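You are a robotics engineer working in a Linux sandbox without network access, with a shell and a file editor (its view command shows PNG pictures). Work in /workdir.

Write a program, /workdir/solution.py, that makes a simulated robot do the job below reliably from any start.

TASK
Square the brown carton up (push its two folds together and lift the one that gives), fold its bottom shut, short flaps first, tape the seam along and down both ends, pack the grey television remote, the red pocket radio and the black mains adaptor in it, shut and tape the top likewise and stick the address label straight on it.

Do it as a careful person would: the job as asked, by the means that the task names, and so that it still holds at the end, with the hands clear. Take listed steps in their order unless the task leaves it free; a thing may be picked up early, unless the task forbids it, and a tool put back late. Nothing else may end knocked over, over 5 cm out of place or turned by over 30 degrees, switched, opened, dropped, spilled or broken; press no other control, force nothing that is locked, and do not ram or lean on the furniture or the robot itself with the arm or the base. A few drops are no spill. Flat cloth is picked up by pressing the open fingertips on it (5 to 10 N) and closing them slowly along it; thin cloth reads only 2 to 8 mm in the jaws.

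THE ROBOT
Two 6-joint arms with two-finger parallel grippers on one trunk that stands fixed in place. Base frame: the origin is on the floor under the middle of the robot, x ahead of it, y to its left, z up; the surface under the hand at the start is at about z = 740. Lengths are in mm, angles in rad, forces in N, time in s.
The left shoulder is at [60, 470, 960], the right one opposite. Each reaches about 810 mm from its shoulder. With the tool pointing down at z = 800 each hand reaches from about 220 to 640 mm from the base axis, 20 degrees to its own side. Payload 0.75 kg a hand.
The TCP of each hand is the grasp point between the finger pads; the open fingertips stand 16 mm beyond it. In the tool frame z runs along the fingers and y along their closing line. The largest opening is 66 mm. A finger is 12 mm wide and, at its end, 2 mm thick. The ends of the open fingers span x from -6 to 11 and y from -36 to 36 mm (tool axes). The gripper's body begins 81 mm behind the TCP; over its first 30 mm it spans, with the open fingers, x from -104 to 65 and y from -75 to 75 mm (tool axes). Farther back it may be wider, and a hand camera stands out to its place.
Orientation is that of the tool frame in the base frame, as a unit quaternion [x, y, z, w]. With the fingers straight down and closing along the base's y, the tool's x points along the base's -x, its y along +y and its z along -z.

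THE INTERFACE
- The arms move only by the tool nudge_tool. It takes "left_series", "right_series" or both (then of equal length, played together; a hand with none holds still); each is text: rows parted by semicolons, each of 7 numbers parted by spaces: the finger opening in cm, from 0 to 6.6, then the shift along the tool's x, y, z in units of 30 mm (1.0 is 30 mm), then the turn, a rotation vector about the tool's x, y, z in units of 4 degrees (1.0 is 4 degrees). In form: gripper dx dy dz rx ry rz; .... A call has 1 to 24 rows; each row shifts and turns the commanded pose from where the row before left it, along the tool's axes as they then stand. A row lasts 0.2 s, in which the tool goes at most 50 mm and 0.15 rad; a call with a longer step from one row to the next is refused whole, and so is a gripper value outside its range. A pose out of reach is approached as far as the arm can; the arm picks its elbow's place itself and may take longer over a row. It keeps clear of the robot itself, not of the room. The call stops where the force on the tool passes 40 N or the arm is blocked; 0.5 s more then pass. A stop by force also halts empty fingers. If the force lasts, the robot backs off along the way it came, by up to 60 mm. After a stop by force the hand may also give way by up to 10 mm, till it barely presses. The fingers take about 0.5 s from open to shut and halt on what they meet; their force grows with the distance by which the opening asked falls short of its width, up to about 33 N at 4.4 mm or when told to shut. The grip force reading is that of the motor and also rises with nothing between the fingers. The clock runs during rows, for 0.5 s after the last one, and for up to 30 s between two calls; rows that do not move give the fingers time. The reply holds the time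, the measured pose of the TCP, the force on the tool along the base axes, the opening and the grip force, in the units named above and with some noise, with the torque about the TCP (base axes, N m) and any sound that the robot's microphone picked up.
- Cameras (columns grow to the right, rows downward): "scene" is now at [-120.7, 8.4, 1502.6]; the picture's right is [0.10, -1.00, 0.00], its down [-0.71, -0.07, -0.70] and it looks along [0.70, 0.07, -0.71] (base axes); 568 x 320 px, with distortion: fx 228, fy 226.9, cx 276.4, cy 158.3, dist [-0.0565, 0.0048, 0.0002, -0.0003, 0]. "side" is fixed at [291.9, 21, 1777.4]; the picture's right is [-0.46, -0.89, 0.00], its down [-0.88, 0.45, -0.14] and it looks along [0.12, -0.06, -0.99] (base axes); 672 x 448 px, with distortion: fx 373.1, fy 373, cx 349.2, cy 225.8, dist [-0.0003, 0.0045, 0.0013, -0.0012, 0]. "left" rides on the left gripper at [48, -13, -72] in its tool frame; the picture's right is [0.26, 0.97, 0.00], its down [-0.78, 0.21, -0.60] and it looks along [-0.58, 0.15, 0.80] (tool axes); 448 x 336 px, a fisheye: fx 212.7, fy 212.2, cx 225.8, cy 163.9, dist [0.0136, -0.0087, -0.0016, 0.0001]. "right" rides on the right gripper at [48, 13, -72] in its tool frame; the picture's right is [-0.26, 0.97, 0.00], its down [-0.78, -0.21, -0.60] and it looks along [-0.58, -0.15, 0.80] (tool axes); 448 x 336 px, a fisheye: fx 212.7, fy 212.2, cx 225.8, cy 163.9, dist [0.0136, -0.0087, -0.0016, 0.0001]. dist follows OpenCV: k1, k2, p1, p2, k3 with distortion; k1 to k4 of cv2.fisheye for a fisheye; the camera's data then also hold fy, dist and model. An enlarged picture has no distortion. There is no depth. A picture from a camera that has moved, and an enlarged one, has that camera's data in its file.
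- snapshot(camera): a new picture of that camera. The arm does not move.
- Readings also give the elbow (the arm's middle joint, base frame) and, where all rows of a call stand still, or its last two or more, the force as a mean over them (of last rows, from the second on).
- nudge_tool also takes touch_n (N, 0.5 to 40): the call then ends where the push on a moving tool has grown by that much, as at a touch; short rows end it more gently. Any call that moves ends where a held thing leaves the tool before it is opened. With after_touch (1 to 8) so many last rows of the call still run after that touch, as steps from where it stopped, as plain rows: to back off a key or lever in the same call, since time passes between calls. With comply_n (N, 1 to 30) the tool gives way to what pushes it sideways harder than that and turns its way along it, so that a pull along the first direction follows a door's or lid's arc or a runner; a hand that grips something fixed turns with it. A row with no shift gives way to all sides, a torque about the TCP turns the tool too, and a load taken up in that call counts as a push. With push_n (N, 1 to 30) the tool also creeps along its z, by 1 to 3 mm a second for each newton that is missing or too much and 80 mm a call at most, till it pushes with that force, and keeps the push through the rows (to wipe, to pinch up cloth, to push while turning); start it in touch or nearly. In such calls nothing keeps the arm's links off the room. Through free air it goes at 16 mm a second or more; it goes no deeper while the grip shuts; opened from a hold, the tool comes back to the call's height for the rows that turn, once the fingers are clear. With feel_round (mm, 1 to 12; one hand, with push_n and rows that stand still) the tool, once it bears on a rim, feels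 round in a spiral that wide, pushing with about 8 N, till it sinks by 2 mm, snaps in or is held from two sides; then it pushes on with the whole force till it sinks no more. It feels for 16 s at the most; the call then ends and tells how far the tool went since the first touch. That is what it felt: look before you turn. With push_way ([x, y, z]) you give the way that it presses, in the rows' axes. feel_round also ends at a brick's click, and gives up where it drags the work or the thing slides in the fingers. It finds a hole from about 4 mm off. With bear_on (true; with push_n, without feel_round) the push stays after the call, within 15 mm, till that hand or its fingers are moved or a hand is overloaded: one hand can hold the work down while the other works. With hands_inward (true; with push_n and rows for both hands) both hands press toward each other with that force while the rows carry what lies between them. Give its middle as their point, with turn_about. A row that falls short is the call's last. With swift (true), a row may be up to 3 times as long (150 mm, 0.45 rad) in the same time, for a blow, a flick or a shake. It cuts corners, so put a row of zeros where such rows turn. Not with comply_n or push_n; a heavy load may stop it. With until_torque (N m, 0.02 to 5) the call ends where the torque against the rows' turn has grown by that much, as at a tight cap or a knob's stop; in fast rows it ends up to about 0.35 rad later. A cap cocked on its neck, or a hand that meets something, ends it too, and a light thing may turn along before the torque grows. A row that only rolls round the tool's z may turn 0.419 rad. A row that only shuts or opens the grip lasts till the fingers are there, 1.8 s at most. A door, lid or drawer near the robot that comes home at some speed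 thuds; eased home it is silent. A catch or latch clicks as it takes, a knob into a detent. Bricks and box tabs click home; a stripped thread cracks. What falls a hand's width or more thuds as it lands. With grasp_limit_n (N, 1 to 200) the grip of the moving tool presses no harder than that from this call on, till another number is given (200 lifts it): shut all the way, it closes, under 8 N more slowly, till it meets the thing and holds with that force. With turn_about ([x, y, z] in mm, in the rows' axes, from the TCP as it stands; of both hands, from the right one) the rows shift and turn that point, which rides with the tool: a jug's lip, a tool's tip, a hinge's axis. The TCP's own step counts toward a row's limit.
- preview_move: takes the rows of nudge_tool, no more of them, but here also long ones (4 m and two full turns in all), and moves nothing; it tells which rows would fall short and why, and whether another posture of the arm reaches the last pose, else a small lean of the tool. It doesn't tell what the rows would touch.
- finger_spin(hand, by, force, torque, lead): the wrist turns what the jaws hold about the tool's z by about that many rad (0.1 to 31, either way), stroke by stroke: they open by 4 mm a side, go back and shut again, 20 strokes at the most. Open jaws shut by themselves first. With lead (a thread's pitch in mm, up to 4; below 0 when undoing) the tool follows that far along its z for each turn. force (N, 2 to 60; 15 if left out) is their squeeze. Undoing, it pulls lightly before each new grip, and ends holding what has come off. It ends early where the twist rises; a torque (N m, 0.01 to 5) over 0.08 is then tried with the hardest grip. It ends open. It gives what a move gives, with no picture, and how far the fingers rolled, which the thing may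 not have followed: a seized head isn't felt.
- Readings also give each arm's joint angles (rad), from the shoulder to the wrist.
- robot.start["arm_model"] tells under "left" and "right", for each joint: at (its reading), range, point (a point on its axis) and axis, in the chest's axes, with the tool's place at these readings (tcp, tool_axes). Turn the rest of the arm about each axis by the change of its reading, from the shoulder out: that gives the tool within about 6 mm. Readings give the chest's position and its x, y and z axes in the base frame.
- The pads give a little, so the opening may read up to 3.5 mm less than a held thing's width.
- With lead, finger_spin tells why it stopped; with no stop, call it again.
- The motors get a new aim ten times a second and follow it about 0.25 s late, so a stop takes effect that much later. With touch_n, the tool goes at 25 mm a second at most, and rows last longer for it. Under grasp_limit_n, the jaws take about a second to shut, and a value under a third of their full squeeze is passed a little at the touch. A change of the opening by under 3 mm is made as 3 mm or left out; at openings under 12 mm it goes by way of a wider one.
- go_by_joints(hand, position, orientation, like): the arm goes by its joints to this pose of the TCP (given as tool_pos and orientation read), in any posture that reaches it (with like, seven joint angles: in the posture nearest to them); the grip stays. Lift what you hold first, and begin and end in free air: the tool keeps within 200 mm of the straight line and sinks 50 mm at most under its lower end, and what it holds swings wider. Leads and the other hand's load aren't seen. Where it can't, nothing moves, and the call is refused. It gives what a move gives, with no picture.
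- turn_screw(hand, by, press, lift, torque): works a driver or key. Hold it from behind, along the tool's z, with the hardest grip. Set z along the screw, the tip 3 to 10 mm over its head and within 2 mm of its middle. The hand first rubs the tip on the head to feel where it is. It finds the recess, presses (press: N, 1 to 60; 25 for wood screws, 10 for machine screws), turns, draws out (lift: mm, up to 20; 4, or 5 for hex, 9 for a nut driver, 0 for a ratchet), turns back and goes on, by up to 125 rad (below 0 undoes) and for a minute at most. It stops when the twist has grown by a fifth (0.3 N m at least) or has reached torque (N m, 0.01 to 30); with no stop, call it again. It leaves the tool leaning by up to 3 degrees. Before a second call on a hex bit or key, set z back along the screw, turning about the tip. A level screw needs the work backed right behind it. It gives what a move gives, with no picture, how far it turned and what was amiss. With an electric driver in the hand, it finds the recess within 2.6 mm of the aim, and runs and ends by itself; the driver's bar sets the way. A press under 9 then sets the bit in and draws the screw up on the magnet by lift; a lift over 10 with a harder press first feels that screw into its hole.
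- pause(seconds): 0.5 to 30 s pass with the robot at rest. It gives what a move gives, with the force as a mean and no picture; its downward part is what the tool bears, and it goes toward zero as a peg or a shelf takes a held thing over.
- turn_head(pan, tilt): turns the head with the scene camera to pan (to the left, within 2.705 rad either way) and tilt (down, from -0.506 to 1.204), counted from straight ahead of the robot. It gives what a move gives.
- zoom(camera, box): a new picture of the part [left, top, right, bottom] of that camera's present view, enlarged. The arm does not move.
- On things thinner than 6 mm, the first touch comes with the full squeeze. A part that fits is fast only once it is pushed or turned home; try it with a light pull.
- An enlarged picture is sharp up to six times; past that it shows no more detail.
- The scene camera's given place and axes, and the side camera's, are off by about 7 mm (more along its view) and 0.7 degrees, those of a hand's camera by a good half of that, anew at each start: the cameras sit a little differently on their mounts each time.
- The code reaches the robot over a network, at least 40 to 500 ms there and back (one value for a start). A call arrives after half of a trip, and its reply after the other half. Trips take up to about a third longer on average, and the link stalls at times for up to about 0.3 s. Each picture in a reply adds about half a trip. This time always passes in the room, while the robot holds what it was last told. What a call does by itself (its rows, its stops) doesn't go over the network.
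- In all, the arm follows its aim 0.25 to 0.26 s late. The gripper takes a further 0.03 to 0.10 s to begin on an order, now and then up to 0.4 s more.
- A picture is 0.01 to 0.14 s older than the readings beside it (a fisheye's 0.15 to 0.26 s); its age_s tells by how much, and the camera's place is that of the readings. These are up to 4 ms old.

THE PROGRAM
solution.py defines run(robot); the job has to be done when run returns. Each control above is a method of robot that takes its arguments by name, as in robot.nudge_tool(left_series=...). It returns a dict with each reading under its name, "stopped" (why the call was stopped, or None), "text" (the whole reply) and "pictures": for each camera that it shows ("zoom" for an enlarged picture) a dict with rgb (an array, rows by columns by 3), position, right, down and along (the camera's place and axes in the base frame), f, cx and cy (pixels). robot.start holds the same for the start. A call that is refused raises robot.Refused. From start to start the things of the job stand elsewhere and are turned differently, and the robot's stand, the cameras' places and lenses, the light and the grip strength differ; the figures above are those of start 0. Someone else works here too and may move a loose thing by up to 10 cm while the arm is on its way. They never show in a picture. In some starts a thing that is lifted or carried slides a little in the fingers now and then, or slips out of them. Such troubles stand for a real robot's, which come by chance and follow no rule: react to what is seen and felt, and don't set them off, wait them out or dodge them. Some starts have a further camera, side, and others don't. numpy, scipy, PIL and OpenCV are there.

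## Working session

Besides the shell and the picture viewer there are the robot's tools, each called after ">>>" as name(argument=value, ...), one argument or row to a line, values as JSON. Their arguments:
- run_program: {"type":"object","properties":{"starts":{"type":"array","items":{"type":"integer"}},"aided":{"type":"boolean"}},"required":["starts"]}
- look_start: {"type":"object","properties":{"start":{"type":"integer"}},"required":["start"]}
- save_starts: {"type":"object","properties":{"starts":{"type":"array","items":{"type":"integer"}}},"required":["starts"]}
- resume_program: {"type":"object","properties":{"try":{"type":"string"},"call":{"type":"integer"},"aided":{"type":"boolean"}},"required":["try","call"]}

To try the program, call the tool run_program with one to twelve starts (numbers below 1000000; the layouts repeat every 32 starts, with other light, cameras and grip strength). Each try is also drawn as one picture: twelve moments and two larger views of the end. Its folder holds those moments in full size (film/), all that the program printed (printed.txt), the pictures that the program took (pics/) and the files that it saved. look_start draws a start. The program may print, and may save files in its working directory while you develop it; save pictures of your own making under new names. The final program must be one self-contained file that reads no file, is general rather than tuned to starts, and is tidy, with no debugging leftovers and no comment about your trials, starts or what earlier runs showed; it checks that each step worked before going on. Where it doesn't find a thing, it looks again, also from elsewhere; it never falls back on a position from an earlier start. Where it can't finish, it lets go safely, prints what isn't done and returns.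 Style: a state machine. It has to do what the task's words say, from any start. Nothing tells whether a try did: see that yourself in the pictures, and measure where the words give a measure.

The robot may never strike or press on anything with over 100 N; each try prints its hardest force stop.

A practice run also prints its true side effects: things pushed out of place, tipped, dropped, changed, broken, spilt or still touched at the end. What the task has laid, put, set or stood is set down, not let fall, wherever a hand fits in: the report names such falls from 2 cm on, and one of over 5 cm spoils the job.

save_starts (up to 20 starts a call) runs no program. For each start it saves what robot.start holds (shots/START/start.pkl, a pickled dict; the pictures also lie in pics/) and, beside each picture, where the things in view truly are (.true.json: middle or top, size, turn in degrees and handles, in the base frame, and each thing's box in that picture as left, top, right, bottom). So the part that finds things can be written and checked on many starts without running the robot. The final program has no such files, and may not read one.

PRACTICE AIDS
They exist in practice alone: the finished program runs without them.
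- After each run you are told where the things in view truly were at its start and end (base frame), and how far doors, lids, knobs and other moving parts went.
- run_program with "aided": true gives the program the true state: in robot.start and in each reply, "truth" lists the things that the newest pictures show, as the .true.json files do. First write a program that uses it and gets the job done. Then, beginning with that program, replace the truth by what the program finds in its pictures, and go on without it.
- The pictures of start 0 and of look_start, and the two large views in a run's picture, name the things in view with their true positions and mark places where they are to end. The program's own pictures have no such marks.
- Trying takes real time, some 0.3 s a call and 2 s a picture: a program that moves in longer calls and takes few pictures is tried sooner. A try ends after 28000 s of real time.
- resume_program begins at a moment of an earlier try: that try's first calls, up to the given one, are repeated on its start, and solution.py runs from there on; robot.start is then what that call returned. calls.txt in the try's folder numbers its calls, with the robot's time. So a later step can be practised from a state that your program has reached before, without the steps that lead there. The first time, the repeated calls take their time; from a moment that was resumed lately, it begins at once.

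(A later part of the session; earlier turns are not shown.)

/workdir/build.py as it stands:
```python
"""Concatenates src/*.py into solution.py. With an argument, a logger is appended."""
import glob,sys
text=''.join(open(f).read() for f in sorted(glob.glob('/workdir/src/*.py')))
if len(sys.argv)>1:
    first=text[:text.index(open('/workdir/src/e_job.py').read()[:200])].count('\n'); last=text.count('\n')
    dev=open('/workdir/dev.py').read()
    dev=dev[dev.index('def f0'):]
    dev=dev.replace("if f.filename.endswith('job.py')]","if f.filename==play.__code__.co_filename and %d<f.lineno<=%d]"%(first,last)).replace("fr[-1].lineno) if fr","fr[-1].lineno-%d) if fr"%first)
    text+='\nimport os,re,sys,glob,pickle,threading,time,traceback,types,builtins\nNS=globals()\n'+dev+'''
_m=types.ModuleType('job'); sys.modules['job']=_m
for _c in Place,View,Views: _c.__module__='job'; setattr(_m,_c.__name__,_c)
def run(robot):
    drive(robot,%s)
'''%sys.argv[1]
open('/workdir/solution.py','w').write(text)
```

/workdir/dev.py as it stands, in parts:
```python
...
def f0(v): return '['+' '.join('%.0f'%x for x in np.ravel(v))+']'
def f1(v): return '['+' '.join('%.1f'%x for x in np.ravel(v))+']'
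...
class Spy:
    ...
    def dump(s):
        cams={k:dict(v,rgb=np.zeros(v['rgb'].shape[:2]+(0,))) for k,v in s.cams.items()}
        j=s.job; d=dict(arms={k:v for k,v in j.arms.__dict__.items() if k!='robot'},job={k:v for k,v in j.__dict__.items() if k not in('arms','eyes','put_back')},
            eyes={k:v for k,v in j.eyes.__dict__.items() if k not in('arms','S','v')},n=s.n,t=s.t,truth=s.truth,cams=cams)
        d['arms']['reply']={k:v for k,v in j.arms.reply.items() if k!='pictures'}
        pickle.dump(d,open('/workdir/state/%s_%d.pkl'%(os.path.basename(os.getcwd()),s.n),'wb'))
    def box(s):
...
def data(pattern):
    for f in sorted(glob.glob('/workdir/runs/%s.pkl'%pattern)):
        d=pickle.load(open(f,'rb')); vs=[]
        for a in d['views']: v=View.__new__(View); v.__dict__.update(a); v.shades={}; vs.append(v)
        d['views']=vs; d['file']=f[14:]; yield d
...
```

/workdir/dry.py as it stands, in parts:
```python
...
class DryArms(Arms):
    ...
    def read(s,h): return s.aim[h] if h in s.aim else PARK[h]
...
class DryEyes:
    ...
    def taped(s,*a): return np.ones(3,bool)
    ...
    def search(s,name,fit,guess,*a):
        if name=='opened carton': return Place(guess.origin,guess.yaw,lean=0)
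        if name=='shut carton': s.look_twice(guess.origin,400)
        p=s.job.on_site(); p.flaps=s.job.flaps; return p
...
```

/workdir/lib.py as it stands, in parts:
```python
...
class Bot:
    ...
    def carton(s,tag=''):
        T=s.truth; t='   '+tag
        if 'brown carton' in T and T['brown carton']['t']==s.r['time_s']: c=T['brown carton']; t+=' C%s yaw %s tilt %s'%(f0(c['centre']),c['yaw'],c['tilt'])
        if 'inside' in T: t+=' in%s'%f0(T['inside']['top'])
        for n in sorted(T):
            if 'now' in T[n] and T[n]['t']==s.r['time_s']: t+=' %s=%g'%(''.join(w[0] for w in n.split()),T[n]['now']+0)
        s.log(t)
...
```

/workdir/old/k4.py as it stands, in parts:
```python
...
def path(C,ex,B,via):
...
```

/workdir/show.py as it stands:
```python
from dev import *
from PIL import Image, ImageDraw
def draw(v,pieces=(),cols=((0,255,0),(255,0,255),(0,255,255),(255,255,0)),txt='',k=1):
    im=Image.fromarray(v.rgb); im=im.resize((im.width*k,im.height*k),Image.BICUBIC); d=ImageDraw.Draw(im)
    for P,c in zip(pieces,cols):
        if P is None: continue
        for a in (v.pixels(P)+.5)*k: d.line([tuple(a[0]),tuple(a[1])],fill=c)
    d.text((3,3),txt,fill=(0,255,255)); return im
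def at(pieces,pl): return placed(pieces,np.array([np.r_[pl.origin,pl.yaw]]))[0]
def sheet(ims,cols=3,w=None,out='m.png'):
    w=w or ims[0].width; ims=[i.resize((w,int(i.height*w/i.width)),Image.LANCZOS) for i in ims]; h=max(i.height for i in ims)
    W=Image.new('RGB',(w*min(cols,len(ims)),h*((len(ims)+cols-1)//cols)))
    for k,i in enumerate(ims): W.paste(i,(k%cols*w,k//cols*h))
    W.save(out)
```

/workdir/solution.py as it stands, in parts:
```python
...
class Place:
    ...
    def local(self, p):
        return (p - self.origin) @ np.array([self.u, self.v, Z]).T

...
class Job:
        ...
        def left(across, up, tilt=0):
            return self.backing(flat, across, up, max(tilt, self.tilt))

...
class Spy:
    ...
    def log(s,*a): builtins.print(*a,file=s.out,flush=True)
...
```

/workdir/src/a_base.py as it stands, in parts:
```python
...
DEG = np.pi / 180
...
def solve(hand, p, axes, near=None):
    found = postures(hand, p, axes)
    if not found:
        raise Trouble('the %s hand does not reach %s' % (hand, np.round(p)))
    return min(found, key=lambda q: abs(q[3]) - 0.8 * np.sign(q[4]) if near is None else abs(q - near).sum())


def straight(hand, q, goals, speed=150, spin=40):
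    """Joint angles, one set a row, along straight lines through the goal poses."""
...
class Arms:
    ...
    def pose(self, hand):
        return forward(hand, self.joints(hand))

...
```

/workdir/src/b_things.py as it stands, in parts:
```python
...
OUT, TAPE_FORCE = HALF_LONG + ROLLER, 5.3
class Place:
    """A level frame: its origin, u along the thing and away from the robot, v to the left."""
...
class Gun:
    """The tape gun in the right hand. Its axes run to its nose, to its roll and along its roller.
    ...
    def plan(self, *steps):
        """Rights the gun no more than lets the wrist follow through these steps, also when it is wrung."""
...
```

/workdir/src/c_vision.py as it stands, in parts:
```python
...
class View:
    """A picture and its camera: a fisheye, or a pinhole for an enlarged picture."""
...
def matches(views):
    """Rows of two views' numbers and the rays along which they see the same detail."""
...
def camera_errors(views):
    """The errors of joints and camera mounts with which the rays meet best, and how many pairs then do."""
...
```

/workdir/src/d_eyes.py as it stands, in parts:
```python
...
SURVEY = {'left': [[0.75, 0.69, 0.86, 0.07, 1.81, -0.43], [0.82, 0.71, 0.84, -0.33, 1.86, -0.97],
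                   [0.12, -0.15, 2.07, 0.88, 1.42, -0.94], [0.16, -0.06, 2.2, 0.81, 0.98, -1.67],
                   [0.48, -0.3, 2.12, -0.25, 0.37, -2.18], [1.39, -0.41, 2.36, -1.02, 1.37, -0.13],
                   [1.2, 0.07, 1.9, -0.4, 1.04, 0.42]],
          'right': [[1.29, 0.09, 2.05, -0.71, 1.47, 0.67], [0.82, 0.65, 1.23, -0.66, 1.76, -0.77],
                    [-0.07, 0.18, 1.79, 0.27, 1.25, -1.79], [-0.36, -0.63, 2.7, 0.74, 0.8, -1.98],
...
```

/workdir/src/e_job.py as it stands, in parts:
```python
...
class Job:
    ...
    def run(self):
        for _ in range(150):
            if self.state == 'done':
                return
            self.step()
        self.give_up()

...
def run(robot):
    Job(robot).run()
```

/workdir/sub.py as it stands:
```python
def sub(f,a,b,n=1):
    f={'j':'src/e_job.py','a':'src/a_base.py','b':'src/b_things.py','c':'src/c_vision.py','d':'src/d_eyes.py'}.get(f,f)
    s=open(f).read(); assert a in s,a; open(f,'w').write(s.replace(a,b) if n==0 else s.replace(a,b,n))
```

```bash
cd /workdir; sed -n 1,61p src/c_vision.py; sed -n 1,175p src/a_base.py; ls runs/094_start242/pics | head -50; cat runs/094_start242/pics/003_left.json; head -8 runs/094_start242/calls.txt | cut -c1-300; ls *.py
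```

```text
# ---------------------------------------------------------------- pictures

class View:
    """A picture and its camera: a fisheye, or a pinhole for an enlarged picture."""

    def __init__(self, picture, camera, joints=None):
        self.rgb, self.camera, self.joints = np.asarray(picture['rgb']), camera, joints
        self.focal = np.array([picture['f'], picture.get('fy', picture['f'])])
        self.centre = np.array([picture['cx'], picture['cy']])
        self.bulge = np.r_[picture['dist'][::-1], 1] if picture.get('model') == 'fisheye' else None
        self.given = np.array(picture['position'], float), np.array([picture[k] for k in ('right', 'down', 'along')], float).T
        self.position, self.axes = self.given
        self.slopes, self.shades = {}, {}

    def correct(self, errors):
        """Puts the camera where it truly was, given its shift, its turn and, on a hand, the joints' offsets."""
        error = errors[self.camera]
        position, axes = self.given
        turn = Rotation.from_rotvec(error[3:6]).as_matrix()
        if self.joints is None:
            self.position, self.axes = position + error[:3], turn @ axes
        else:
            (p0, a0), (p1, a1) = forward(self.camera, self.joints), forward(self.camera, self.joints + error[6:])
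            self.position, self.axes = p1 + a1 @ (a0.T @ (position - p0) + error[:3]), a1 @ turn @ a0.T @ axes
        return self

    def pixels(self, points):
        seen = (points - self.position) @ self.axes
        if self.bulge is None:
            return seen[..., :2] / seen[..., 2:] * self.focal + self.centre
        off = np.linalg.norm(seen[..., :2], axis=-1, keepdims=True) + 1e-9
        angle = np.arctan2(off, seen[..., 2:])
        return seen[..., :2] / off * angle * np.polyval(self.bulge, angle**2) * self.focal + self.centre

    def rays(self, pixels):
        """Unit directions in the camera's own axes."""
        flat = (pixels - self.centre) / self.focal
        off = np.linalg.norm(flat, axis=1, keepdims=True) + 1e-9
        angle = np.arctan(off) if self.bulge is None else off
        for _ in range(0 if self.bulge is None else 8):
            angle = off / np.polyval(self.bulge, angle**2)
        return np.c_[flat / off * np.sin(angle), np.cos(angle)]

    def shade(self, name, points):
        """From 0 to 1, how clearly the picture shows that shade at the points. What is out of view counts as middling."""
        if not self.shades:
            red, green, blue = np.moveaxis(cv2.GaussianBlur(self.rgb, (0, 0), 0.8) + np.float32(5), 2, 0)
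            dark = np.interp(np.maximum(red, blue), (95, 135), (1, 0))
            orange = np.interp(blue / green, (0.47, 0.6), (1, 0)) * np.interp(green / red, (0.75, 0.83), (1, 0))
            shades = dict(dark=dark, orange=orange, red=np.interp(green / red, (0.53, 0.66), (1, 0)) * (1 - orange),
                          pale=np.interp(blue / red, (0.7, 0.84), (0, 1)) * (1 - dark))
            shades['wood'] = 1 - np.max(list(shades.values()), 0)
            self.shades = {shade: np.pad(image[1:-1, 1:-1], 1, constant_values=0.7) for shade, image in shades.items()}
        return self.sample(self.shades[name], points)

    def sample(self, image, points):
        spot = np.clip(self.pixels(points) + 0.5, 0, np.array(image.shape[1::-1]) - 1).astype(int)
        return image[spot[..., 1], spot[..., 0]]

"""Squares, folds, tapes, packs, closes and labels a carton with two arms. Lengths in mm, base frame."""
import collections
import functools
import itertools

import cv2
import numpy as np
from scipy.spatial.transform import Rotation

# ---------------------------------------------------------------- geometry

DEG = np.pi / 180
X, Y, Z = np.eye(3)
TABLE = 740.0
HANDS = ('left', 'right')


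class Trouble(Exception):
    """A step did not work out."""


def require(fact, complaint):
    if not fact:
        raise Trouble(complaint)


def unit(v):
    return np.asarray(v, float) / np.linalg.norm(v)


def sind(a):
    return np.sin(a * DEG)


def cosd(a):
    return np.cos(a * DEG)


def rot(axis, degrees):
    return Rotation.from_rotvec(unit(axis) * degrees * DEG).as_matrix()


def heading(degrees):
    return np.array([cosd(degrees), sind(degrees), 0.0])


def azimuth(v):
    return np.arctan2(v[1], v[0]) / DEG


def wrap(a, period=360):
    return (a + period / 2) % period - period / 2


def at_height(p, z):
    return np.array([p[0], p[1], z], float)


def frame(z, y):
    """Tool axes with the fingers along z, closing as nearly as possible along y."""
    z = unit(z)
    y = unit(y - z * (y @ z))
    return np.stack([np.cross(y, z), y, z], 1)


def leaning(towards, tilt, closing):
    """Tool axes with the fingers down, their tips leading by tilt degrees in a level direction."""
    return frame(-Z * cosd(tilt) + towards * sind(tilt), closing)


def by_tip(tip, axes):
    """The tool pose that puts the fingertips' end at a point."""
    return tip - 16 * axes[:, 2], axes


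# ---------------------------------------------------------------- kinematics

UPPER, FORE, TOOL, BEND = 305.9, 300.0, 200.0, 0.1974
LIMITS = np.array([[-3.05, 3.05], [-1.81, 1.22], [0.035, 3.10], [-3.05, 3.05], [-1.83, 2.19], [-3.05, 3.05]])
SHOULDER = {'left': np.array([60.0, 470, 960]), 'right': np.array([60.0, -470, 960])}
SENSE = {'left': np.array([-1.0, 1, 1, -1, 1, -1]), 'right': np.ones(6)}
STIFFNESS = np.array([250.0, 250, 300, 150, 150, 150])
FLANGE = np.array([[0.0, 0, 1], [0, 1, 0], [-1, 0, 0]])
PARK = {'left': np.array([0.25, -0.3, 1.85, 0, 1.55, 0.25]), 'right': np.array([-0.25, -0.3, 1.85, 0, 1.55, -0.25])}


def rx(a):
    c, s = np.cos(a), np.sin(a)
    return np.array([[1, 0, 0], [0, c, -s], [0, s, c]])


def ry(a):
    c, s = np.cos(a), np.sin(a)
    return np.array([[c, 0, s], [0, 1, 0], [-s, 0, c]])


def rz(a):
    c, s = np.cos(a), np.sin(a)
    return np.array([[c, -s, 0], [s, c, 0], [0, 0, 1]])


def links(hand, q):
    """Elbow, wrist, tool point and tool axes at these joint angles."""
    q = q * SENSE[hand]
    waist = rz(q[0])
    elbow = SHOULDER[hand] + waist @ ry(q[1] + BEND) @ Z * UPPER
    fore = waist @ ry(q[1] + q[2] - np.pi / 2)
    wrist = elbow + fore @ X * FORE
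    axes = fore @ rx(q[3]) @ ry(q[4]) @ rx(q[5]) @ FLANGE
    return elbow, wrist, wrist + axes[:, 2] * TOOL, axes


def forward(hand, q):
    return links(hand, q)[2:]


def postures(hand, p, axes, spare=2.0):
    """All joint angles that reach a tool pose with some stretch to spare."""
    w = p - axes[:, 2] * TOOL - SHOULDER[hand]
    d = np.linalg.norm(w)
    if not 40 < d < UPPER + FORE - spare:
        return []
    q0 = np.arctan2(w[1], w[0])
    q1 = np.arctan2(np.hypot(w[0], w[1]), w[2]) - np.arccos((UPPER**2 + d * d - FORE**2) / (2 * UPPER * d)) - BEND
    q2 = np.pi - np.arccos((UPPER**2 + FORE**2 - d * d) / (2 * UPPER * FORE)) + BEND
    m = (rz(q0) @ ry(q1 + q2 - np.pi / 2)).T @ axes @ FLANGE.T
    found = [np.array([q0, q1, q2, np.arctan2(s * m[1, 0], -s * m[2, 0]), s * np.arccos(np.clip(m[0, 0], -1, 1)),
                       np.arctan2(s * m[0, 1], s * m[0, 2])]) * SENSE[hand] for s in (1, -1)]
    return [q for q in found if np.all(q > LIMITS[:, 0]) and np.all(q < LIMITS[:, 1])]


def reaches(hand, poses, spare=8):
    return all(postures(hand, *pose, spare) for pose in poses)


def solve(hand, p, axes, near=None):
    found = postures(hand, p, axes)
    if not found:
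        raise Trouble('the %s hand does not reach %s' % (hand, np.round(p)))
    return min(found, key=lambda q: abs(q[3]) - 0.8 * np.sign(q[4]) if near is None else abs(q - near).sum())


def straight(hand, q, goals, speed=150, spin=40):
    """Joint angles, one set a row, along straight lines through the goal poses."""
    p, axes = forward(hand, q)
    path = []
    for goal, goal_axes in goals:
        turn = Rotation.from_matrix(axes.T @ goal_axes).as_rotvec()
        rows = max(1, int(np.ceil(5 * max(np.linalg.norm(goal - p) / speed, np.linalg.norm(turn) / DEG / spin) - 1e-6)))
        for k in np.arange(1, rows + 1) / rows:
            step = solve(hand, p + (goal - p) * k, axes @ Rotation.from_rotvec(turn * k).as_matrix(), q)
            if abs(step - q).max() > 1.3:
                raise Trouble('the %s wrist cannot follow to %s' % (hand, np.round(goal)))
            q = step
            path.append(q)
        p, axes = goal, goal_axes
    return path


def swing(start, end):
    rows = max(2, int(np.ceil((abs(end - start) / [0.09, 0.09, 0.11, 0.15, 0.13, 0.15]).max())))
    return [start + (end - start) * k / rows for k in range(1, rows + 1)]


def divided(rows):
    """The steps from each row of {hand: joint angles} to the next, none longer than the robot takes."""
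    steps = []
    for start, end in zip(rows, rows[1:]):
        parts = 1
        for h in start:
            (p0, a0), (p1, a1) = forward(h, start[h]), forward(h, end[h])
            turn = Rotation.from_matrix(a0.T @ a1).magnitude()
            parts = max(parts, int(np.ceil(max(np.linalg.norm(p1 - p0) / 47, abs(end[h] - start[h]).max() / 0.2, turn / 0.145))))
        steps += [{h: start[h] + (end[h] - start[h]) * k / parts for h in start} for k in range(1, parts + 1)]
    return steps
000_left.json
000_left.png
000_right.json
000_right.png
000_scene.json
000_scene.png
000_side.json
000_side.png
004_left.json
004_left.png
005_right.json
005_right.png
007_left.json
007_left.png
008_right.json
008_right.png
011_left.json
011_left.png
012_right.json
012_right.png
014_left.json
014_left.png
015_right.json
015_right.png
018_left.json
018_left.png
019_right.json
019_right.png
023_left.json
023_left.png
024_right.json
024_right.png
027_left.json
027_left.png
028_right.json
028_right.png
033_scene.json
033_scene.png
034_zoom.json
034_zoom.png
035_zoom.json
035_zoom.png
036_zoom.json
036_zoom.png
037_zoom.json
037_zoom.png
038_zoom.json
038_zoom.png
039_zoom.json
039_zoom.png
1 1.1 s turn_head
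2 5.3 s nudge_tool
3 5.5 s snapshot
4 5.6 s snapshot
5 9.5 s nudge_tool
6 9.7 s snapshot
7 9.8 s snapshot
8 13.5 s nudge_tool
build.py
dev.py
drops.py
dry.py
ed1.py
ed2.py
ed3.py
ed4.py
exp.py
g1.py
g2.py
g3.py
gl.py
lay.py
lib.py
mont.py
p1.py
p2.py
p3.py
pl.py
plot.py
show.py
solution.py
sub.py
t.py
t1.py
t10.py
t11.py
t12.py
t13.py
t14.py
t15.py
t16.py
t17.py
t18.py
t19.py
t2.py
t3.py
t30.py
t4.py
t5.py
t6.py
t7.py
t8.py
t9.py
tab.py
tab2.py
tab3.py
tab4.py
tt.py
tv.py
util.py
v.pycat: runs/094_start242/pics/003_left.json: No such file or directory
```

```bash
cd /workdir; cat runs/094_start242/pics/004_left.json; echo; cat runs/094_start242/pics/034_zoom.json; cat > t31.py <<'E'
from show import *
import json,sys
from multiprocessing import Pool
def load(run):
    vs=[]; n={'left':0,'right':0}
    for f in sorted(glob.glob(run+'/pics/0*.json')):
        if 'true' in f or '/000_' in f: continue
        cam=f.split('_')[-1][:-5]
        if cam=='scene': continue
        p=json.load(open(f)); p['rgb']=np.asarray(Image.open(f[:-5]+'.png').convert('RGB'))
        if cam=='zoom': vs.append(View(p,'scene'))
        else: vs.append(View(p,cam,np.array(SURVEY[cam][n[cam]]))); n[cam]+=1
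        if len(vs)==18: break
    return vs
def one(run):
    vs=load(run); pairs=matches(vs); e,m=camera_errors(vs)
    i,j=pairs[:,:2].T.astype(int)
    places, axes = np.array([view.position for view in vs]), np.array([view.axes for view in vs])
    a, b = np.einsum('nij,nj->ni', axes[i], pairs[:, 2:5]), np.einsum('nij,nj->ni', axes[j], pairs[:, 5:])
    base = places[j] - places[i]
    miss=212 * (np.cross(a, b) * base).sum(1) / np.sqrt((np.cross(base, a)**2 + np.cross(base, b)**2).sum(1))
    c=np.array([v.camera[0] for v in vs]); k=np.char.add(c[i],c[j]); k[k=='rl']='lr'
    t=' '.join('%s %d/%d'%(n,(abs(miss[k==n])<1).sum(),(k==n).sum()) for n in ('ll','rr','lr','ls','rs'))
    return '%s %d | %s | R%s%s%s S%s%s'%(run[5:],m,t,f0(e['right'][:3]),f1(e['right'][3:6]/DEG),f1(e['right'][6:]/DEG),f0(e['scene'][:3]),f1(e['scene'][3:]/DEG))
if __name__=='__main__':
    with Pool(4) as P:
        for l in P.map(one,sorted(glob.glob('runs/094_*')+glob.glob('runs/089_*'))): print(l)
E
time OMP_NUM_THREADS=1 python3 t31.py; nproc
```

```text
{"position": [396.5, 156.5, 1053.3], "right": [0.7921, 0.6012, -0.1057], "down": [0.5799, -0.687, 0.4378], "along": [0.1905, -0.408, -0.8928], "f": 212.7, "cx": 225.8, "cy": 163.9, "fy": 212.2, "dist": [0.0136, -0.0087, -0.0016, 0.0001], "model": "fisheye", "age_s": 0.208}
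{"position": [-126.1, -20.7, 1497.6], "right": [-0.2473, -0.9689, 0.0], "down": [-0.729, 0.1861, -0.6588], "along": [0.6383, -0.1629, -0.7524], "f": 683.9, "cx": 231.3, "cy": 275.0, "age_s": 0.112}089_start194 2189 | ll 708/861 rr 650/760 lr 254/349 ls 201/255 rs 376/406 | R[-3 0 2][0.1 -0.0 -0.1][-0.1 0.3 0.0 1.3 -2.4 -1.9] S[5 -2 -2][-0.7 -0.3 0.5]
089_start196 1593 | ll 437/541 rr 674/788 lr 109/167 ls 76/106 rs 297/323 | R[-1 -1 5][-0.2 -0.3 0.0][-0.8 -0.1 -0.0 2.0 0.1 0.5] S[-0 -1 0][-0.5 0.2 -0.4]
089_start197 1264 | ll 550/658 rr 347/400 lr 48/123 ls 78/132 rs 241/288 | R[4 -4 -2][-0.5 0.0 0.1][-0.3 -0.0 0.3 0.9 -1.2 1.7] S[15 -5 -6][-0.3 0.1 -0.2]
089_start202 1392 | ll 359/444 rr 583/673 lr 143/222 ls 97/152 rs 210/241 | R[1 -2 3][-0.3 -0.1 0.1][0.0 0.5 -0.0 -0.3 -1.0 3.6] S[1 2 -2][0.9 0.1 -0.1]
089_start204 2190 | ll 573/680 rr 935/1028 lr 146/227 ls 122/178 rs 414/452 | R[1 4 4][-0.1 -0.3 0.0][-0.1 -0.2 0.0 0.2 0.4 2.5] S[-10 1 -1][0.6 0.1 -0.4]
089_start206 1884 | ll 593/714 rr 612/702 lr 140/224 ls 199/236 rs 340/387 | R[-2 3 -2][-0.1 -0.1 -0.1][-0.0 -0.3 0.3 -1.7 -0.0 0.0] S[1 -2 2][0.3 -0.3 -0.7]
089_start207 1793 | ll 633/775 rr 588/672 lr 84/145 ls 117/153 rs 371/417 | R[-2 -3 1][-0.5 -0.1 0.1][-0.7 -0.6 0.7 3.1 -3.0 3.5] S[8 1 -1][0.7 -0.7 -0.1]
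089_start216 1494 | ll 571/682 rr 383/465 lr 151/223 ls 163/229 rs 226/272 | R[0 3 0][-0.3 -0.2 0.1][-0.8 -0.5 0.4 2.0 0.8 4.0] S[-5 7 2][0.1 -0.0 0.8]
089_start217 2007 | ll 629/751 rr 648/738 lr 150/243 ls 142/204 rs 438/492 | R[-0 -1 -0][0.3 -0.5 0.1][-0.5 0.1 0.0 -0.7 -0.0 2.4] S[6 -2 -5][0.5 0.1 -0.7]
089_start218 1488 | ll 563/665 rr 511/593 lr 84/156 ls 69/119 rs 261/297 | R[-5 4 0][0.4 -0.5 -0.1][-0.8 0.1 -0.0 2.6 1.8 -0.5] S[-9 6 2][0.3 0.3 0.4]
089_start219 1771 | ll 500/612 rr 658/742 lr 165/253 ls 131/177 rs 317/338 | R[-0 -1 3][0.3 0.2 0.1][1.3 0.2 0.2 -3.1 -1.6 2.5] S[4 4 0][-0.2 -0.1 0.6]
089_start220 1309 | ll 644/755 rr 293/360 lr 67/165 ls 84/110 rs 221/264 | R[2 2 -2][-0.1 -0.4 -0.0][0.6 -0.2 -0.0 -0.8 -0.1 0.8] S[7 -3 -1][-0.2 -0.6 -0.3]
094_start225 1711 | ll 685/795 rr 492/584 lr 153/219 ls 144/185 rs 237/258 | R[-2 2 8][-0.6 0.1 0.0][-1.0 0.2 -0.6 2.5 1.7 0.9] S[-4 5 5][0.5 -0.1 0.0]
094_start226 1746 | ll 633/786 rr 434/498 lr 142/260 ls 201/268 rs 336/392 | R[-1 0 -6][-0.3 -0.4 -0.1][0.1 0.1 0.2 1.3 -2.4 -1.7] S[4 -2 -6][-0.5 0.4 0.4]
094_start227 2296 | ll 734/877 rr 762/854 lr 159/257 ls 144/211 rs 497/548 | R[1 3 -0][-0.3 -0.4 -0.1][-1.0 -0.5 0.0 1.9 0.9 -1.5] S[-2 -1 1][-0.4 0.5 -0.4]
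094_start228 1678 | ll 713/848 rr 451/532 lr 150/249 ls 118/170 rs 246/276 | R[3 1 1][-0.4 0.2 0.0][-0.4 -0.2 0.0 2.0 0.1 0.4] S[5 -0 -6][-0.2 0.8 -0.3]
094_start230 1840 | ll 631/743 rr 656/743 lr 107/189 ls 89/129 rs 357/403 | R[-0 4 -1][-0.1 -0.2 -0.0][-0.1 0.0 0.3 1.7 -1.1 1.9] S[2 -1 -1][-0.6 0.4 0.1]
094_start233 1851 | ll 584/713 rr 422/497 lr 98/177 ls 156/211 rs 591/642 | R[-6 -3 7][0.1 -0.1 0.0][-0.9 -0.2 -0.6 4.4 -0.6 -0.1] S[-3 -2 2][-0.4 -0.5 0.4]
094_start236 1501 | ll 386/509 rr 603/671 lr 89/164 ls 97/134 rs 326/370 | R[-5 1 2][-0.2 -0.2 0.0][-0.1 -0.1 -0.0 0.2 0.4 2.3] S[-11 1 1][-0.2 0.2 0.8]
094_start242 2325 | ll 733/888 rr 675/778 lr 207/316 ls 179/247 rs 531/604 | R[1 -3 -1][-0.2 0.6 -0.0][0.5 1.0 -0.3 -0.6 -2.3 -1.9] S[7 2 -5][-0.5 0.1 0.9]
094_start245 1499 | ll 524/637 rr 401/473 lr 108/203 ls 94/141 rs 372/430 | R[-3 -2 9][-0.4 0.1 0.0][0.3 -0.4 0.5 -0.7 0.9 1.1] S[-6 6 4][-0.3 -0.2 0.6]
094_start247 1710 | ll 591/689 rr 688/776 lr 100/214 ls 78/120 rs 253/281 | R[-2 -0 2][-0.2 -0.1 -0.0][0.1 -0.6 0.2 0.0 -0.8 -0.9] S[-5 -1 1][-0.1 0.4 0.1]
094_start248 2027 | ll 705/820 rr 719/802 lr 152/229 ls 110/134 rs 341/385 | R[2 -4 3][0.0 -0.4 0.2][-0.7 -0.2 -0.0 2.0 0.8 4.1] S[-7 5 8][0.2 -0.7 -0.4]
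094_start251 1998 | ll 621/741 rr 612/720 lr 168/256 ls 186/278 rs 411/501 | R[-0 2 -5][-0.1 0.1 0.0][1.2 0.4 0.1 -3.0 -1.6 2.3] S[-1 3 -0][-0.2 0.4 0.3]
2
real	0m37.242s
user	1m8.745s
sys	0m3.320s
```

```bash
cd /workdir; cat > t32.py <<'E'
from t31 import *
def one(run):
    vs=load(run); pairs=matches(vs); e,m=camera_errors(vs)
    i,j=pairs[:,:2].T.astype(int)
    places, axes = np.array([view.position for view in vs]), np.array([view.axes for view in vs])
    a, b = np.einsum('nij,nj->ni', axes[i], pairs[:, 2:5]), np.einsum('nij,nj->ni', axes[j], pairs[:, 5:])
    base = places[j] - places[i]
    miss=212 * (np.cross(a, b) * base).sum(1) / np.sqrt((np.cross(base, a)**2 + np.cross(base, b)**2).sum(1))
    cos=(a*b).sum(1); ab=(a*base).sum(1); bb=(b*base).sum(1)
    d=(ab-cos*bb)/(1-cos**2+1e-9); P=places[i]+d[:,None]*a
    c=np.array([v.camera[0] for v in vs]); k=np.char.add(c[i],c[j]); k[k=='rl']='lr'
    ok=(abs(miss)<1)&(cos<0.98)
    pickle.dump((vs,pairs,e),open('/tmp/cal_%s.pkl'%run[5:],'wb'))
    t=''
    for n in ('ll','rr','ls','rs'):
        s=ok&(k==n)
        tb=s&(abs(P[:,2]-745)<22)&(P[:,0]<600)&(P[:,0]>200)&(P[:,1]<-50)&(P[:,1]>-700)
        lb=s&(abs(P[:,2]-815)<22)&(abs(P[:,0]-620)<110)&(abs(P[:,1]+20)<60)
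        t+=' %s T%.0f(%d) L%.0f(%d)'%(n,np.median(P[tb,2]) if tb.any() else 0,tb.sum(),np.median(P[lb,2]) if lb.any() else 0,lb.sum())
    L=open(run+'/log.txt').read()
    return run[5:]+t+' shut '+' '.join(re.findall(r'shut carton.* s(\S+)',L)[:3])+' '+re.findall(r'roller (\[.*?\])',L)[0]
if __name__=='__main__':
    with Pool(2) as P:
        for l in P.map(one,sorted(glob.glob('runs/094_*')+glob.glob('runs/089_*'))): print(l)
E
time OMP_NUM_THREADS=1 python3 t32.py 2>&1 | grep -v Warn
```

```text
089_start194 ll T740(23) L809(10) rr T744(39) L0(0) ls T745(10) L811(8) rs T751(37) L0(0) shut 0.49 0.51 [-0.  6.  0.]
089_start196 ll T746(10) L817(2) rr T751(22) L0(0) ls T753(12) L0(0) rs T747(31) L0(0) shut 0.50 0.55 [-1. -3.  0.]
089_start197 ll T743(33) L813(7) rr T751(9) L797(1) ls T751(15) L0(0) rs T751(35) L798(1) shut 0.51 0.55 0.48 [ 2. 11.  0.]
089_start202 ll T741(10) L814(1) rr T748(31) L0(0) ls T748(21) L0(0) rs T744(36) L0(0) shut 0.45 0.48 0.46 [14. 15.  0.]
089_start204 ll T744(4) L814(12) rr T749(32) L0(0) ls T744(6) L815(1) rs T746(41) L0(0) shut 0.51 0.49 0.50 [ 2. 13.  0.]
089_start206 ll T758(6) L809(4) rr T745(8) L0(0) ls T751(11) L0(0) rs T746(25) L0(0) shut 0.48 0.52 0.45 [-3.  5.  0.]
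089_start207 ll T744(13) L820(5) rr T752(27) L0(0) ls T751(4) L0(0) rs T748(42) L0(0) shut 0.51 0.55 0.49 [-4.  9.  0.]
089_start216 ll T748(8) L811(3) rr T750(16) L0(0) ls T748(3) L0(0) rs T750(36) L0(0) shut 0.43 0.52 [  2. -12.   0.]
089_start217 ll T744(24) L808(2) rr T747(11) L0(0) ls T760(3) L815(1) rs T746(46) L803(2) shut 0.52 0.57 0.53 [6. 5. 0.]
089_start218 ll T748(10) L806(7) rr T749(20) L0(0) ls T752(6) L813(1) rs T750(35) L814(1) shut 0.45 0.52 0.44 [ 4. 20.  0.]
089_start219 ll T750(6) L808(7) rr T747(27) L0(0) ls T750(13) L813(1) rs T748(35) L0(0) shut 0.48 0.53 [1. 8. 0.]
089_start220 ll T751(13) L809(12) rr T742(9) L0(0) ls T753(19) L0(0) rs T748(26) L0(0) shut 0.52 0.58 0.46 [-4.  2.  0.]
094_start225 ll T744(17) L816(6) rr T750(16) L0(0) ls T740(8) L821(1) rs T748(26) L0(0) shut 0.50 0.57 0.51 [5. 9. 0.]
094_start226 ll T744(8) L814(4) rr T754(40) L815(2) ls T742(17) L0(0) rs T746(58) L811(2) shut 0.47 0.48 0.45 [2. 7. 0.]
094_start227 ll T747(5) L820(9) rr T746(24) L0(0) ls T754(8) L0(0) rs T746(33) L808(1) shut 0.50 0.55 0.48 [2. 3. 0.]
094_start228 ll T743(10) L816(2) rr T740(7) L0(0) ls T764(3) L0(0) rs T747(37) L0(0) shut 0.48 0.54 0.45 [3. 0. 0.]
094_start230 ll T739(13) L0(0) rr T748(29) L0(0) ls T749(10) L0(0) rs T742(61) L0(0) shut 0.46 0.48 0.38 [-3.  9.  0.]
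094_start233 ll T747(7) L825(3) rr T749(29) L0(0) ls T754(14) L0(0) rs T749(77) L0(0) shut 0.51 0.55 0.50 [3. 7. 0.]
094_start236 ll T754(1) L814(5) rr T750(30) L0(0) ls T745(7) L826(1) rs T746(31) L0(0) shut 0.51 0.50 0.48 [ 9. 13.  0.]
094_start242 ll T753(8) L807(13) rr T737(52) L812(3) ls T752(22) L811(6) rs T741(88) L810(2) shut 0.39 0.43 0.40 [-4. 25.  0.]
094_start245 ll T748(14) L830(3) rr T752(66) L0(0) ls T744(12) L800(4) rs T747(52) L802(1) shut 0.48 0.56 0.50 [2. 3. 0.]
094_start247 ll T745(35) L810(2) rr T754(35) L0(0) ls T747(8) L811(8) rs T756(36) L0(0) shut 0.50 0.55 0.50 [2. 5. 0.]
094_start248 ll T749(19) L810(4) rr T743(11) L0(0) ls T755(4) L0(0) rs T747(18) L0(0) shut 0.53 0.58 0.47 [4. 6. 0.]
094_start251 ll T752(1) L808(7) rr T739(25) L0(0) ls T0(0) L809(2) rs T742(41) L0(0) shut 0.46 0.52 0.40 [-6.  8.  0.]
real	0m35.990s
user	1m5.554s
sys	0m3.221s
```

```bash
cd /workdir; cat > t33.py <<'E'
from show import *
import types
for run in sorted(glob.glob('runs/094_*')+glob.glob('runs/089_*')):
    L=open(run+'/log.txt').read().split('\n'); box=None; dr=[]; out=[]
    for l in L:
        m=re.search(r'see shut carton \(\d\) \[(\S+) (\S+)\] y(\S+)',l)
        if m: box=[float(x) for x in m.groups()]
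        m=re.search(r'roller \[\s*(\S+)\s+(\S+).*\] (\S+)',l)
        if m: dr.append(float(m.group(2)) if float(m.group(3))>0.5 else 0)
        m=re.search(r'covered (\S+) (\S+) (\S+)',l)
        if m and len(dr)>=3:
            A=types.SimpleNamespace(reply={'right_grip_force':30},aim={})
            g=Gun(A,Place([box[0],box[1],911],box[2])); g.droop=sum(dr[-3:])/200/DEG+3
            q=solve('right',*g.pose(OUT+28,80,5)); A.aim['right']=straight('right',q,[g.pose(OUT-8,32,5)])[-1]
            g.plan((102, 28, 15), (35, -8, 12), (-55, -8, -35), (-112, -8, -35), (-OUT - 14, -7, -58), (-OUT, -54, -58))
            out.append('x%.0f y%.0f d%.0f r%d:%s/%s'%(box[0],box[1],g.droop,g.righting,m.group(1),m.group(2))); dr=[]
    print(run[5:],' | '.join(out[:6]))
E
python3 t33.py
```

```text
089_start194 x348 y-170 d7 r6:1.0/1.0
089_start196 x404 y-161 d3 r6:1.0/1.0
089_start197 x381 y-173 d8 r6:1.0/1.0 | x372 y-174 d8 r6:1.0/1.0
089_start202 x394 y-162 d11 r6:0.1/0.0 | x396 y-159 d9 r6:0.9/0.0 | x391 y-150 d11 r6:0.9/1.0 | x401 y-179 d9 r6:0.95/1.0
089_start204 x379 y-171 d8 r6:1.0/1.0 | x369 y-185 d10 r6:1.0/0.2 | x369 y-183 d13 r6:1.0/0.2 | x369 y-180 d15 r6:1.0/0.2
089_start206 x365 y-172 d5 r6:1.0/1.0 | x363 y-176 d4 r6:1.0/1.0
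089_start207 x391 y-167 d8 r6:0.95/1.0 | x386 y-171 d7 r6:0.81/1.0 | x385 y-166 d8 r6:1.0/1.0
089_start216 x404 y-178 d4 r6:1.0/1.0
089_start217 x365 y-169 d8 r6:0.29/0.0 | x365 y-162 d8 r6:0.43/0.4 | x365 y-156 d7 r6:0.52/1.0 | x364 y-149 d8 r6:1.0/1.0 | x359 y-180 d8 r3:1.0/1.0
089_start218 x370 y-172 d10 r6:0.86/1.0 | x369 y-164 d9 r6:0.9/1.0 | x362 y-179 d9 r6:0.86/1.0 | x361 y-174 d13 r6:0.86/1.0
089_start219 x368 y-168 d8 r6:1.0/1.0
089_start220 x376 y-164 d4 r6:1.0/1.0 | x382 y-191 d7 r6:1.0/1.0
094_start225 x409 y-179 d7 r6:0.81/0.0 | x409 y-171 d3 r6:0.81/0.0 | x407 y-165 d10 r6:1.0/1.0 | x400 y-204 d6 r6:0.71/1.0 | x400 y-204 d7 r6:0.71/1.0 | x400 y-204 d8 r6:1.0/1.0
094_start226 x333 y-161 d7 r0:1.0/1.0 | x351 y-177 d10 r6:1.0/1.0
094_start227 x409 y-165 d4 r6:1.0/1.0 | x406 y-178 d6 r6:1.0/0.8 | x406 y-171 d4 r6:1.0/0.8 | x404 y-166 d6 r6:1.0/1.0
094_start228 x409 y-171 d3 r6:1.0/1.0 | x410 y-208 d6 r6:1.0/1.0
094_start230 x408 y-161 d7 r6:1.0/1.0 | x392 y-182 d8 r6:1.0/1.0
094_start233 x361 y-167 d7 r6:0.62/1.0 | x360 y-160 d7 r6:0.62/1.0 | x357 y-156 d8 r6:1.0/1.0 | x365 y-175 d6 r6:1.0/1.0
094_start236 x351 y-182 d7 r3:0.33/0.0 | x349 y-237 d7 r6:1.0/1.0 | x376 y-182 d9 r6:1.0/1.0
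094_start242 x345 y-180 d11 r3:1.0/0.4 | x345 y-181 d14 r3:1.0/0.6 | x345 y-178 d14 r3:1.0/0.4 | x344 y-171 d13 r3:1.0/0.4 | x344 y-164 d13 r3:1.0/0.4 | x344 y-159 d13 r3:1.0/0.4
094_start245 x382 y-231 d4 r6:1.0/1.0 | x380 y-213 d7 r6:1.0/1.0
094_start247 x399 y-227 d7 r6:0.81/0.8 | x399 y-224 d12 r6:0.81/0.8 | x400 y-224 d8 r6:0.95/1.0 | x388 y-222 d8 r6:0.71/1.0 | x389 y-221 d8 r6:0.81/1.0 | x388 y-222 d8 r6:1.0/1.0
094_start248 x402 y-180 d7 r6:1.0/1.0 | x399 y-186 d7 r6:1.0/1.0
094_start251 x351 y-171 d7 r6:1.0/1.0 | x352 y-190 d8 r6:1.0/1.0
```

```bash
cd /workdir; ls state | grep -E "^094" | head -30; sed -n 120,200p dev.py; for s in 225 227 233 247 242 226 228 230 248 251 245 236; do echo "$s $(grep -E 'tape_seam:(51[5-9]|521)|tape_near_end:525' runs/094_start$s/log.txt | head -6 | sed -E 's/.*\|R(\[[^]]*\]).*/\1/' | tr '\n' ' ')"; done
```

```text
094_start225_0.pkl
094_start225_128.pkl
094_start225_141.pkl
094_start225_147.pkl
094_start225_157.pkl
094_start225_204.pkl
094_start225_214.pkl
094_start225_227.pkl
094_start225_240.pkl
094_start225_246.pkl
094_start225_256.pkl
094_start225_306.pkl
094_start225_316.pkl
094_start225_329.pkl
094_start225_33.pkl
094_start225_342.pkl
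094_start225_348.pkl
094_start225_358.pkl
094_start225_405.pkl
094_start225_416.pkl
094_start225_429.pkl
094_start225_448.pkl
094_start225_449.pkl
094_start225_456.pkl
094_start225_476.pkl
094_start225_50.pkl
094_start225_500.pkl
094_start225_519.pkl
094_start225_542.pkl
094_start225_55.pkl
    def note(s,name,f,*a,**k):
        s.flush('misc'); p=None
        try: p=f(s,*a,**k); return p
        finally:
            n=len(s.v); s.flush(name,p); t='  #%d see %s (%d)'%(s.S.n,name,n)
            if p:
                t+=' %s y%.0f s%.2f'%(f0(p.origin[:2]),p.yaw,p.score)+(' '+f0(p.flaps) if hasattr(p,'flaps') else '')+(' lean%d'%p.lean if hasattr(p,'lean') else '')+(' rest%s'%(p.rest,) if hasattr(p,'rest') else '')
                try:
                    c,T=true_place(s.S.truth,name)
                    if s.gauge is None: s.gauge=p.origin-T.origin; t+=' gauge'+f0(s.gauge)
                    t+=' err%s %.1f'%(f0((p.origin-T.origin-s.gauge)[:2]),wrap(p.yaw-T.yaw,180))+('' if c['t']>s.S.t-4 else ' old')
                except KeyError: pass
            s.S.log(t)
    def search(s,name,*a,**k): return s.note(name,RealEyes.search,name,*a,**k)
    def confirm(s,name,hand): return s.note(name,RealEyes.confirm,name,hand)
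def peek(j,hand,target,pos,zoom=None):
    a=j.arms; sg=1 if hand=='right' else -1; L=unit([-.58,-.15*sg,.8]); c=np.array([48,13*sg,-72.]); d=unit(np.array(target,float)-pos); best=None
    R0=Rotation.align_vectors([d],[L])[0].as_matrix()
    for r in range(0,360,15):
        R=rot(d,r)@R0; p=pos-R@c
        for q in postures(hand,p,R,10):
            sc=abs(q-a.aim[hand]).sum()+3*R[2,2]
            if p[2]>860 and (best is None or sc<best[0]): best=(sc,p,R)
    a.fly({hand:(best[1]+60*Z,best[2])}); a.go(hand,best[1:]); a.grip(hand,66)
    p=a.call('snapshot',camera=hand)['pictures'][hand]
    if zoom: a.call('zoom',camera=hand,box=[int(226-zoom),int(164-zoom*.75),int(226+zoom),int(164+zoom*.75)])
    a.shift(hand,60*Z); a.park(hand)
def drive(robot,limit=1200,until=(),watch={},true=True,state=None,end=None,most=99):
    S=Spy(robot,limit); S.watch=watch
    if true: NS['Eyes']=TrueEyes
    j=S.job=Job(S)
    if robot.start.get('time_s',0)>0:
        for f in sorted(glob.glob('/workdir/state/*_start%d_*.pkl'%S.no),reverse=True):
            d=pickle.load(open(f,'rb'))
            if abs(d.get('t',d['arms']['reply']['time_s'])-robot.start['time_s'])<2.5 and ('left_joint angles' not in robot.start or np.allclose(d['arms']['reply']['right_joint angles']+d['arms']['reply']['left_joint angles'],robot.start['right_joint angles']+robot.start['left_joint angles'],atol=.01)): break
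        else: raise SystemExit('no state %s %s'%(robot.start['time_s'],list(robot.start)))
        S.log('resumed',f)
        j.arms.__dict__.update(d['arms']); j.__dict__.update(d['job']); j.eyes.__dict__.update(d['eyes']); j.put_back=j.return_gun; S.n=d['n']; S.truth=d['truth']; S.cams=d['cams']; S.t=j.arms.reply['time_s']
    if state: j.state=state
    NS['print']=lambda *a:S.log('  #%d >>'%S.n,*a)
    try:
        for _ in range(100):
            S.dump(); S.log('== %s call %d t %.0f'%(j.state,S.n,S.t))
            if j.state=='done' or j.state in until: break
            was=j.state; j.step(); j.eyes.flush('after-'+was)
            if sum(v for k,v in j.setbacks.items() if k!='slides')>most: S.log('too many setbacks'); break
        if end: end(S,j)
    except Exception: S.log(''.join(l for l in traceback.format_exc().split('\n') if 'e_job' in l or not l.startswith(' '))[-500:])
    return S,j
225 [-6 7 14] [-46 7 12] [-46 9 11] [-93 9 11] [-102 8 11] [-134 5 -7] 
227 [-9 9 12] [-48 13 10] [-94 12 9] [-105 12 9] [-137 9 -7] [-132 9 -10] 
233 [-10 4 13] [-50 2 11] [-97 0 11] [-108 2 11] [-134 -4 -7] [-132 3 -11] 
247 [-14 2 17] [-48 -1 9] [-94 -1 8] [-105 -1 8] [-136 -4 -7] [-133 -1 -9] 
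242 [-14 3 15] [-53 1 11] [-96 -0 11] [-105 0 12] [-135 -7 -11] [-132 0 -8] 
226 [-9 6 9] [-48 9 8] [-96 7 9] [-106 8 9] [-135 4 -11] [-132 7 -7] 
228 [-9 7 10] [-51 11 9] [-50 11 10] [-50 14 9] [-93 10 8] [-103 10 7] 
230 [-8 9 10] [-49 10 7] [-95 9 7] [-105 9 7] [-137 5 -11] [-133 7 -9] 
248 [-6 5 13] [-46 4 11] [-94 4 10] [-104 5 11] [-137 4 -8] [-133 -0 -8] 
251 [-7 6 14] [-48 7 11] [-95 8 12] [-105 8 12] [-136 2 -12] [-132 8 -9] 
245 [-8 8 14] [-48 8 11] [-95 8 11] [-106 8 12] [-136 6 -10] [-133 6 -10] 
236 [-8 5 14] [-51 5 12] [-50 7 12] [-94 4 11] [-105 4 11] [-137 1 -9] 
```

```bash
cd /workdir; cat > t34.py <<'E'
from show import *
for run in sorted(glob.glob('runs/094_*')+glob.glob('runs/089_*')+glob.glob('runs/08[0-8]_*')):
    if not os.path.exists(run+'/log.txt'): continue
    L=open(run+'/log.txt').read(); c=re.findall(r'== tape call (\d+)',L)
    if not c: continue
    f='state/%s_%s.pkl'%(run[5:],c[0])
    if not os.path.exists(f): continue
    g=pickle.load(open(f,'rb'))['arms']['reply']['right_grip_force']
    cov=re.findall(r'covered (\S+) (\S+) (\S+)',L)
    if cov: print(run[5:],'grip %.0f'%g,' | '.join('%s/%s'%c[:2] for c in cov[:7]))
E
python3 t34.py
```

```text
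080_start101 grip 30 0.8461538461538461/1.0 | 1.0/1.0
080_start102 grip 33 0.9230769230769231/1.0 | 1.0/1.0
080_start105 grip 33 1.0/1.0 | 1.0/1.0
080_start106 grip 21 1.0/0.25 | 1.0/1.0 | 1.0/1.0
080_start110 grip 33 1.0/1.0
080_start111 grip 33 1.0/1.0 | 1.0/1.0
080_start112 grip 33 1.0/1.0 | 1.0/1.0
080_start117 grip 33 1.0/1.0 | 0.46153846153846156/0.0 | 0.46153846153846156/0.0 | 0.38461538461538464/0.0
080_start119 grip 33 1.0/1.0 | 1.0/1.0
080_start96 grip 34 1.0/1.0 | 1.0/0.75
080_start98 grip 33 1.0/1.0 | 0.0/0.0 | 0.0/0.0
080_start99 grip 33 1.0/1.0 | 0.07692307692307693/0.0 | 1.0/1.0
084_start160 grip 25 1.0/1.0
084_start161 grip 20 1.0/1.0 | 1.0/1.0
084_start163 grip 26 1.0/1.0 | 1.0/1.0
084_start166 grip 25 1.0/1.0 | 1.0/1.0
084_start167 grip 33 1.0/1.0 | 1.0/1.0
084_start168 grip 33 1.0/1.0 | 1.0/1.0
084_start169 grip 33 1.0/1.0 | 1.0/1.0
084_start171 grip 33 1.0/1.0 | 0.62/1.0 | 1.0/1.0
084_start173 grip 31 1.0/1.0 | 1.0/1.0
084_start178 grip 33 1.0/1.0 | 0.24/0.4
084_start180 grip 26 1.0/1.0 | 1.0/1.0
084_start183 grip 33 1.0/1.0 | 1.0/1.0
089_start194 grip 28 1.0/1.0
089_start196 grip 33 1.0/1.0
089_start197 grip 33 1.0/1.0 | 1.0/1.0
089_start202 grip 22 0.1/0.0 | 0.9/0.0 | 0.9/1.0 | 0.95/1.0
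089_start204 grip 21 0.19/0.0 | 1.0/1.0 | 1.0/0.2 | 1.0/0.2 | 1.0/0.2 | 1.0/0.2 | 1.0/0.2
089_start206 grip 33 1.0/1.0 | 1.0/1.0
089_start207 grip 21 0.95/1.0 | 0.81/1.0 | 1.0/1.0
089_start216 grip 25 1.0/1.0
089_start217 grip 33 0.29/0.0 | 0.43/0.4 | 0.52/1.0 | 1.0/1.0 | 1.0/1.0
089_start218 grip 28 0.86/1.0 | 0.9/1.0 | 0.9/1.0 | 0.86/1.0 | 0.86/1.0
089_start219 grip 33 1.0/1.0
089_start220 grip 33 1.0/1.0 | 1.0/1.0
094_start225 grip 24 0.81/0.0 | 0.81/0.0 | 1.0/1.0 | 0.71/1.0 | 0.71/1.0 | 1.0/1.0
094_start226 grip 33 1.0/1.0 | 1.0/1.0
094_start227 grip 33 1.0/1.0 | 1.0/0.8 | 1.0/0.8 | 1.0/1.0
094_start228 grip 33 1.0/1.0 | 1.0/1.0
094_start230 grip 33 1.0/1.0 | 1.0/1.0
094_start233 grip 26 0.62/1.0 | 0.62/1.0 | 1.0/1.0 | 1.0/1.0
094_start236 grip 25 0.33/0.0 | 1.0/1.0 | 1.0/1.0
094_start242 grip 22 1.0/0.4 | 1.0/0.6 | 1.0/0.4 | 1.0/0.4 | 1.0/0.4 | 1.0/0.4 | 1.0/0.4
094_start245 grip 33 1.0/1.0 | 1.0/1.0
094_start247 grip 20 0.81/0.8 | 0.81/0.8 | 0.95/1.0 | 0.71/1.0 | 0.81/1.0 | 1.0/1.0
094_start248 grip 25 1.0/1.0 | 1.0/1.0
094_start251 grip 33 1.0/1.0 | 1.0/1.0
```

```bash
cd /workdir; ls runs/094_start251/data | awk -F_ '$1>=360 && $1<=400'; cat > t35.py <<'E'
from show import *
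ims=[]
for d in data('094_start251/data/3[78]*'):
    for v in d['views'][:2]: ims.append(draw(v,txt=d['file'][-24:]))
sheet(ims[:6],3,440)
E
python3 t35.py
```

```text
360_after-pack.pkl
361_open-carton.pkl
362_radio.pkl
366_radio.pkl
379_after-pack.pkl
380_open-carton.pkl
391_radio.pkl
392_open-carton.pkl
```

View /workdir/m.png

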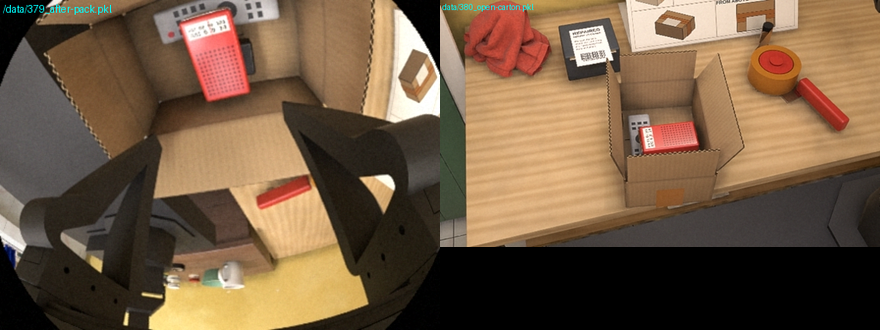

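```bash
cd /workdir; cp -r src src_094; cat > e.py <<'E'
from sub import sub
sub('b',"(7 - 9 * self.looseness, -1.5)","(9 - 3 * self.looseness, -1.5)")
sub('b',"but in weak jaws it gives as much to the left.","and in weak jaws it gives somewhat to the left.")
sub('j',"aside = (0, -7, 7, -12)[self.strips[self.upright] % 4]","aside = (0, 7, -9, 12, -15)[self.strips[self.upright] % 5]")
sub('j',"        print('roller', reckoned.local(places[scores.argmax()]).round(), round(scores.max(), 2))\n","")
sub('j',"        print('covered', round(seam, 2), front.taped(box, near).mean(), back.taped(box, far).mean())\n","")
sub('j',"        print('stowed', name, floor.local(stowed.origin).round(), round(stowed.yaw - floor.yaw), round(stowed.score, 2))\n","")
E
python3 e.py; grep -n "print(" src/*.py; DROOP=8 timeout 200 python3 dry.py $(seq 0 28) | grep -E '!|cannot|tilt0|no room|Error'; python3 build.py; wc solution.py; grep -nE "open\(|pickle|truth|workdir|start[0-9]" solution.py; python3 -m pyflakes solution.py 2>&1 | head; awk 'length>135' solution.py | wc -l
```

```text
src/e_job.py:38:            print('%s: %s' % (self.state, trouble))
src/e_job.py:48:        print('Not done: ' + ', '.join(STEPS[self.steps_done:]))
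src/e_job.py:61:                print('letting go: %s' % trouble)
src/e_job.py:870:            print('Not done: the label is %.0f degrees askew' % abs(label.yaw - spot.yaw))
 1864 11100 91117 solution.py
python3.13: No module named pyflakes
5
```

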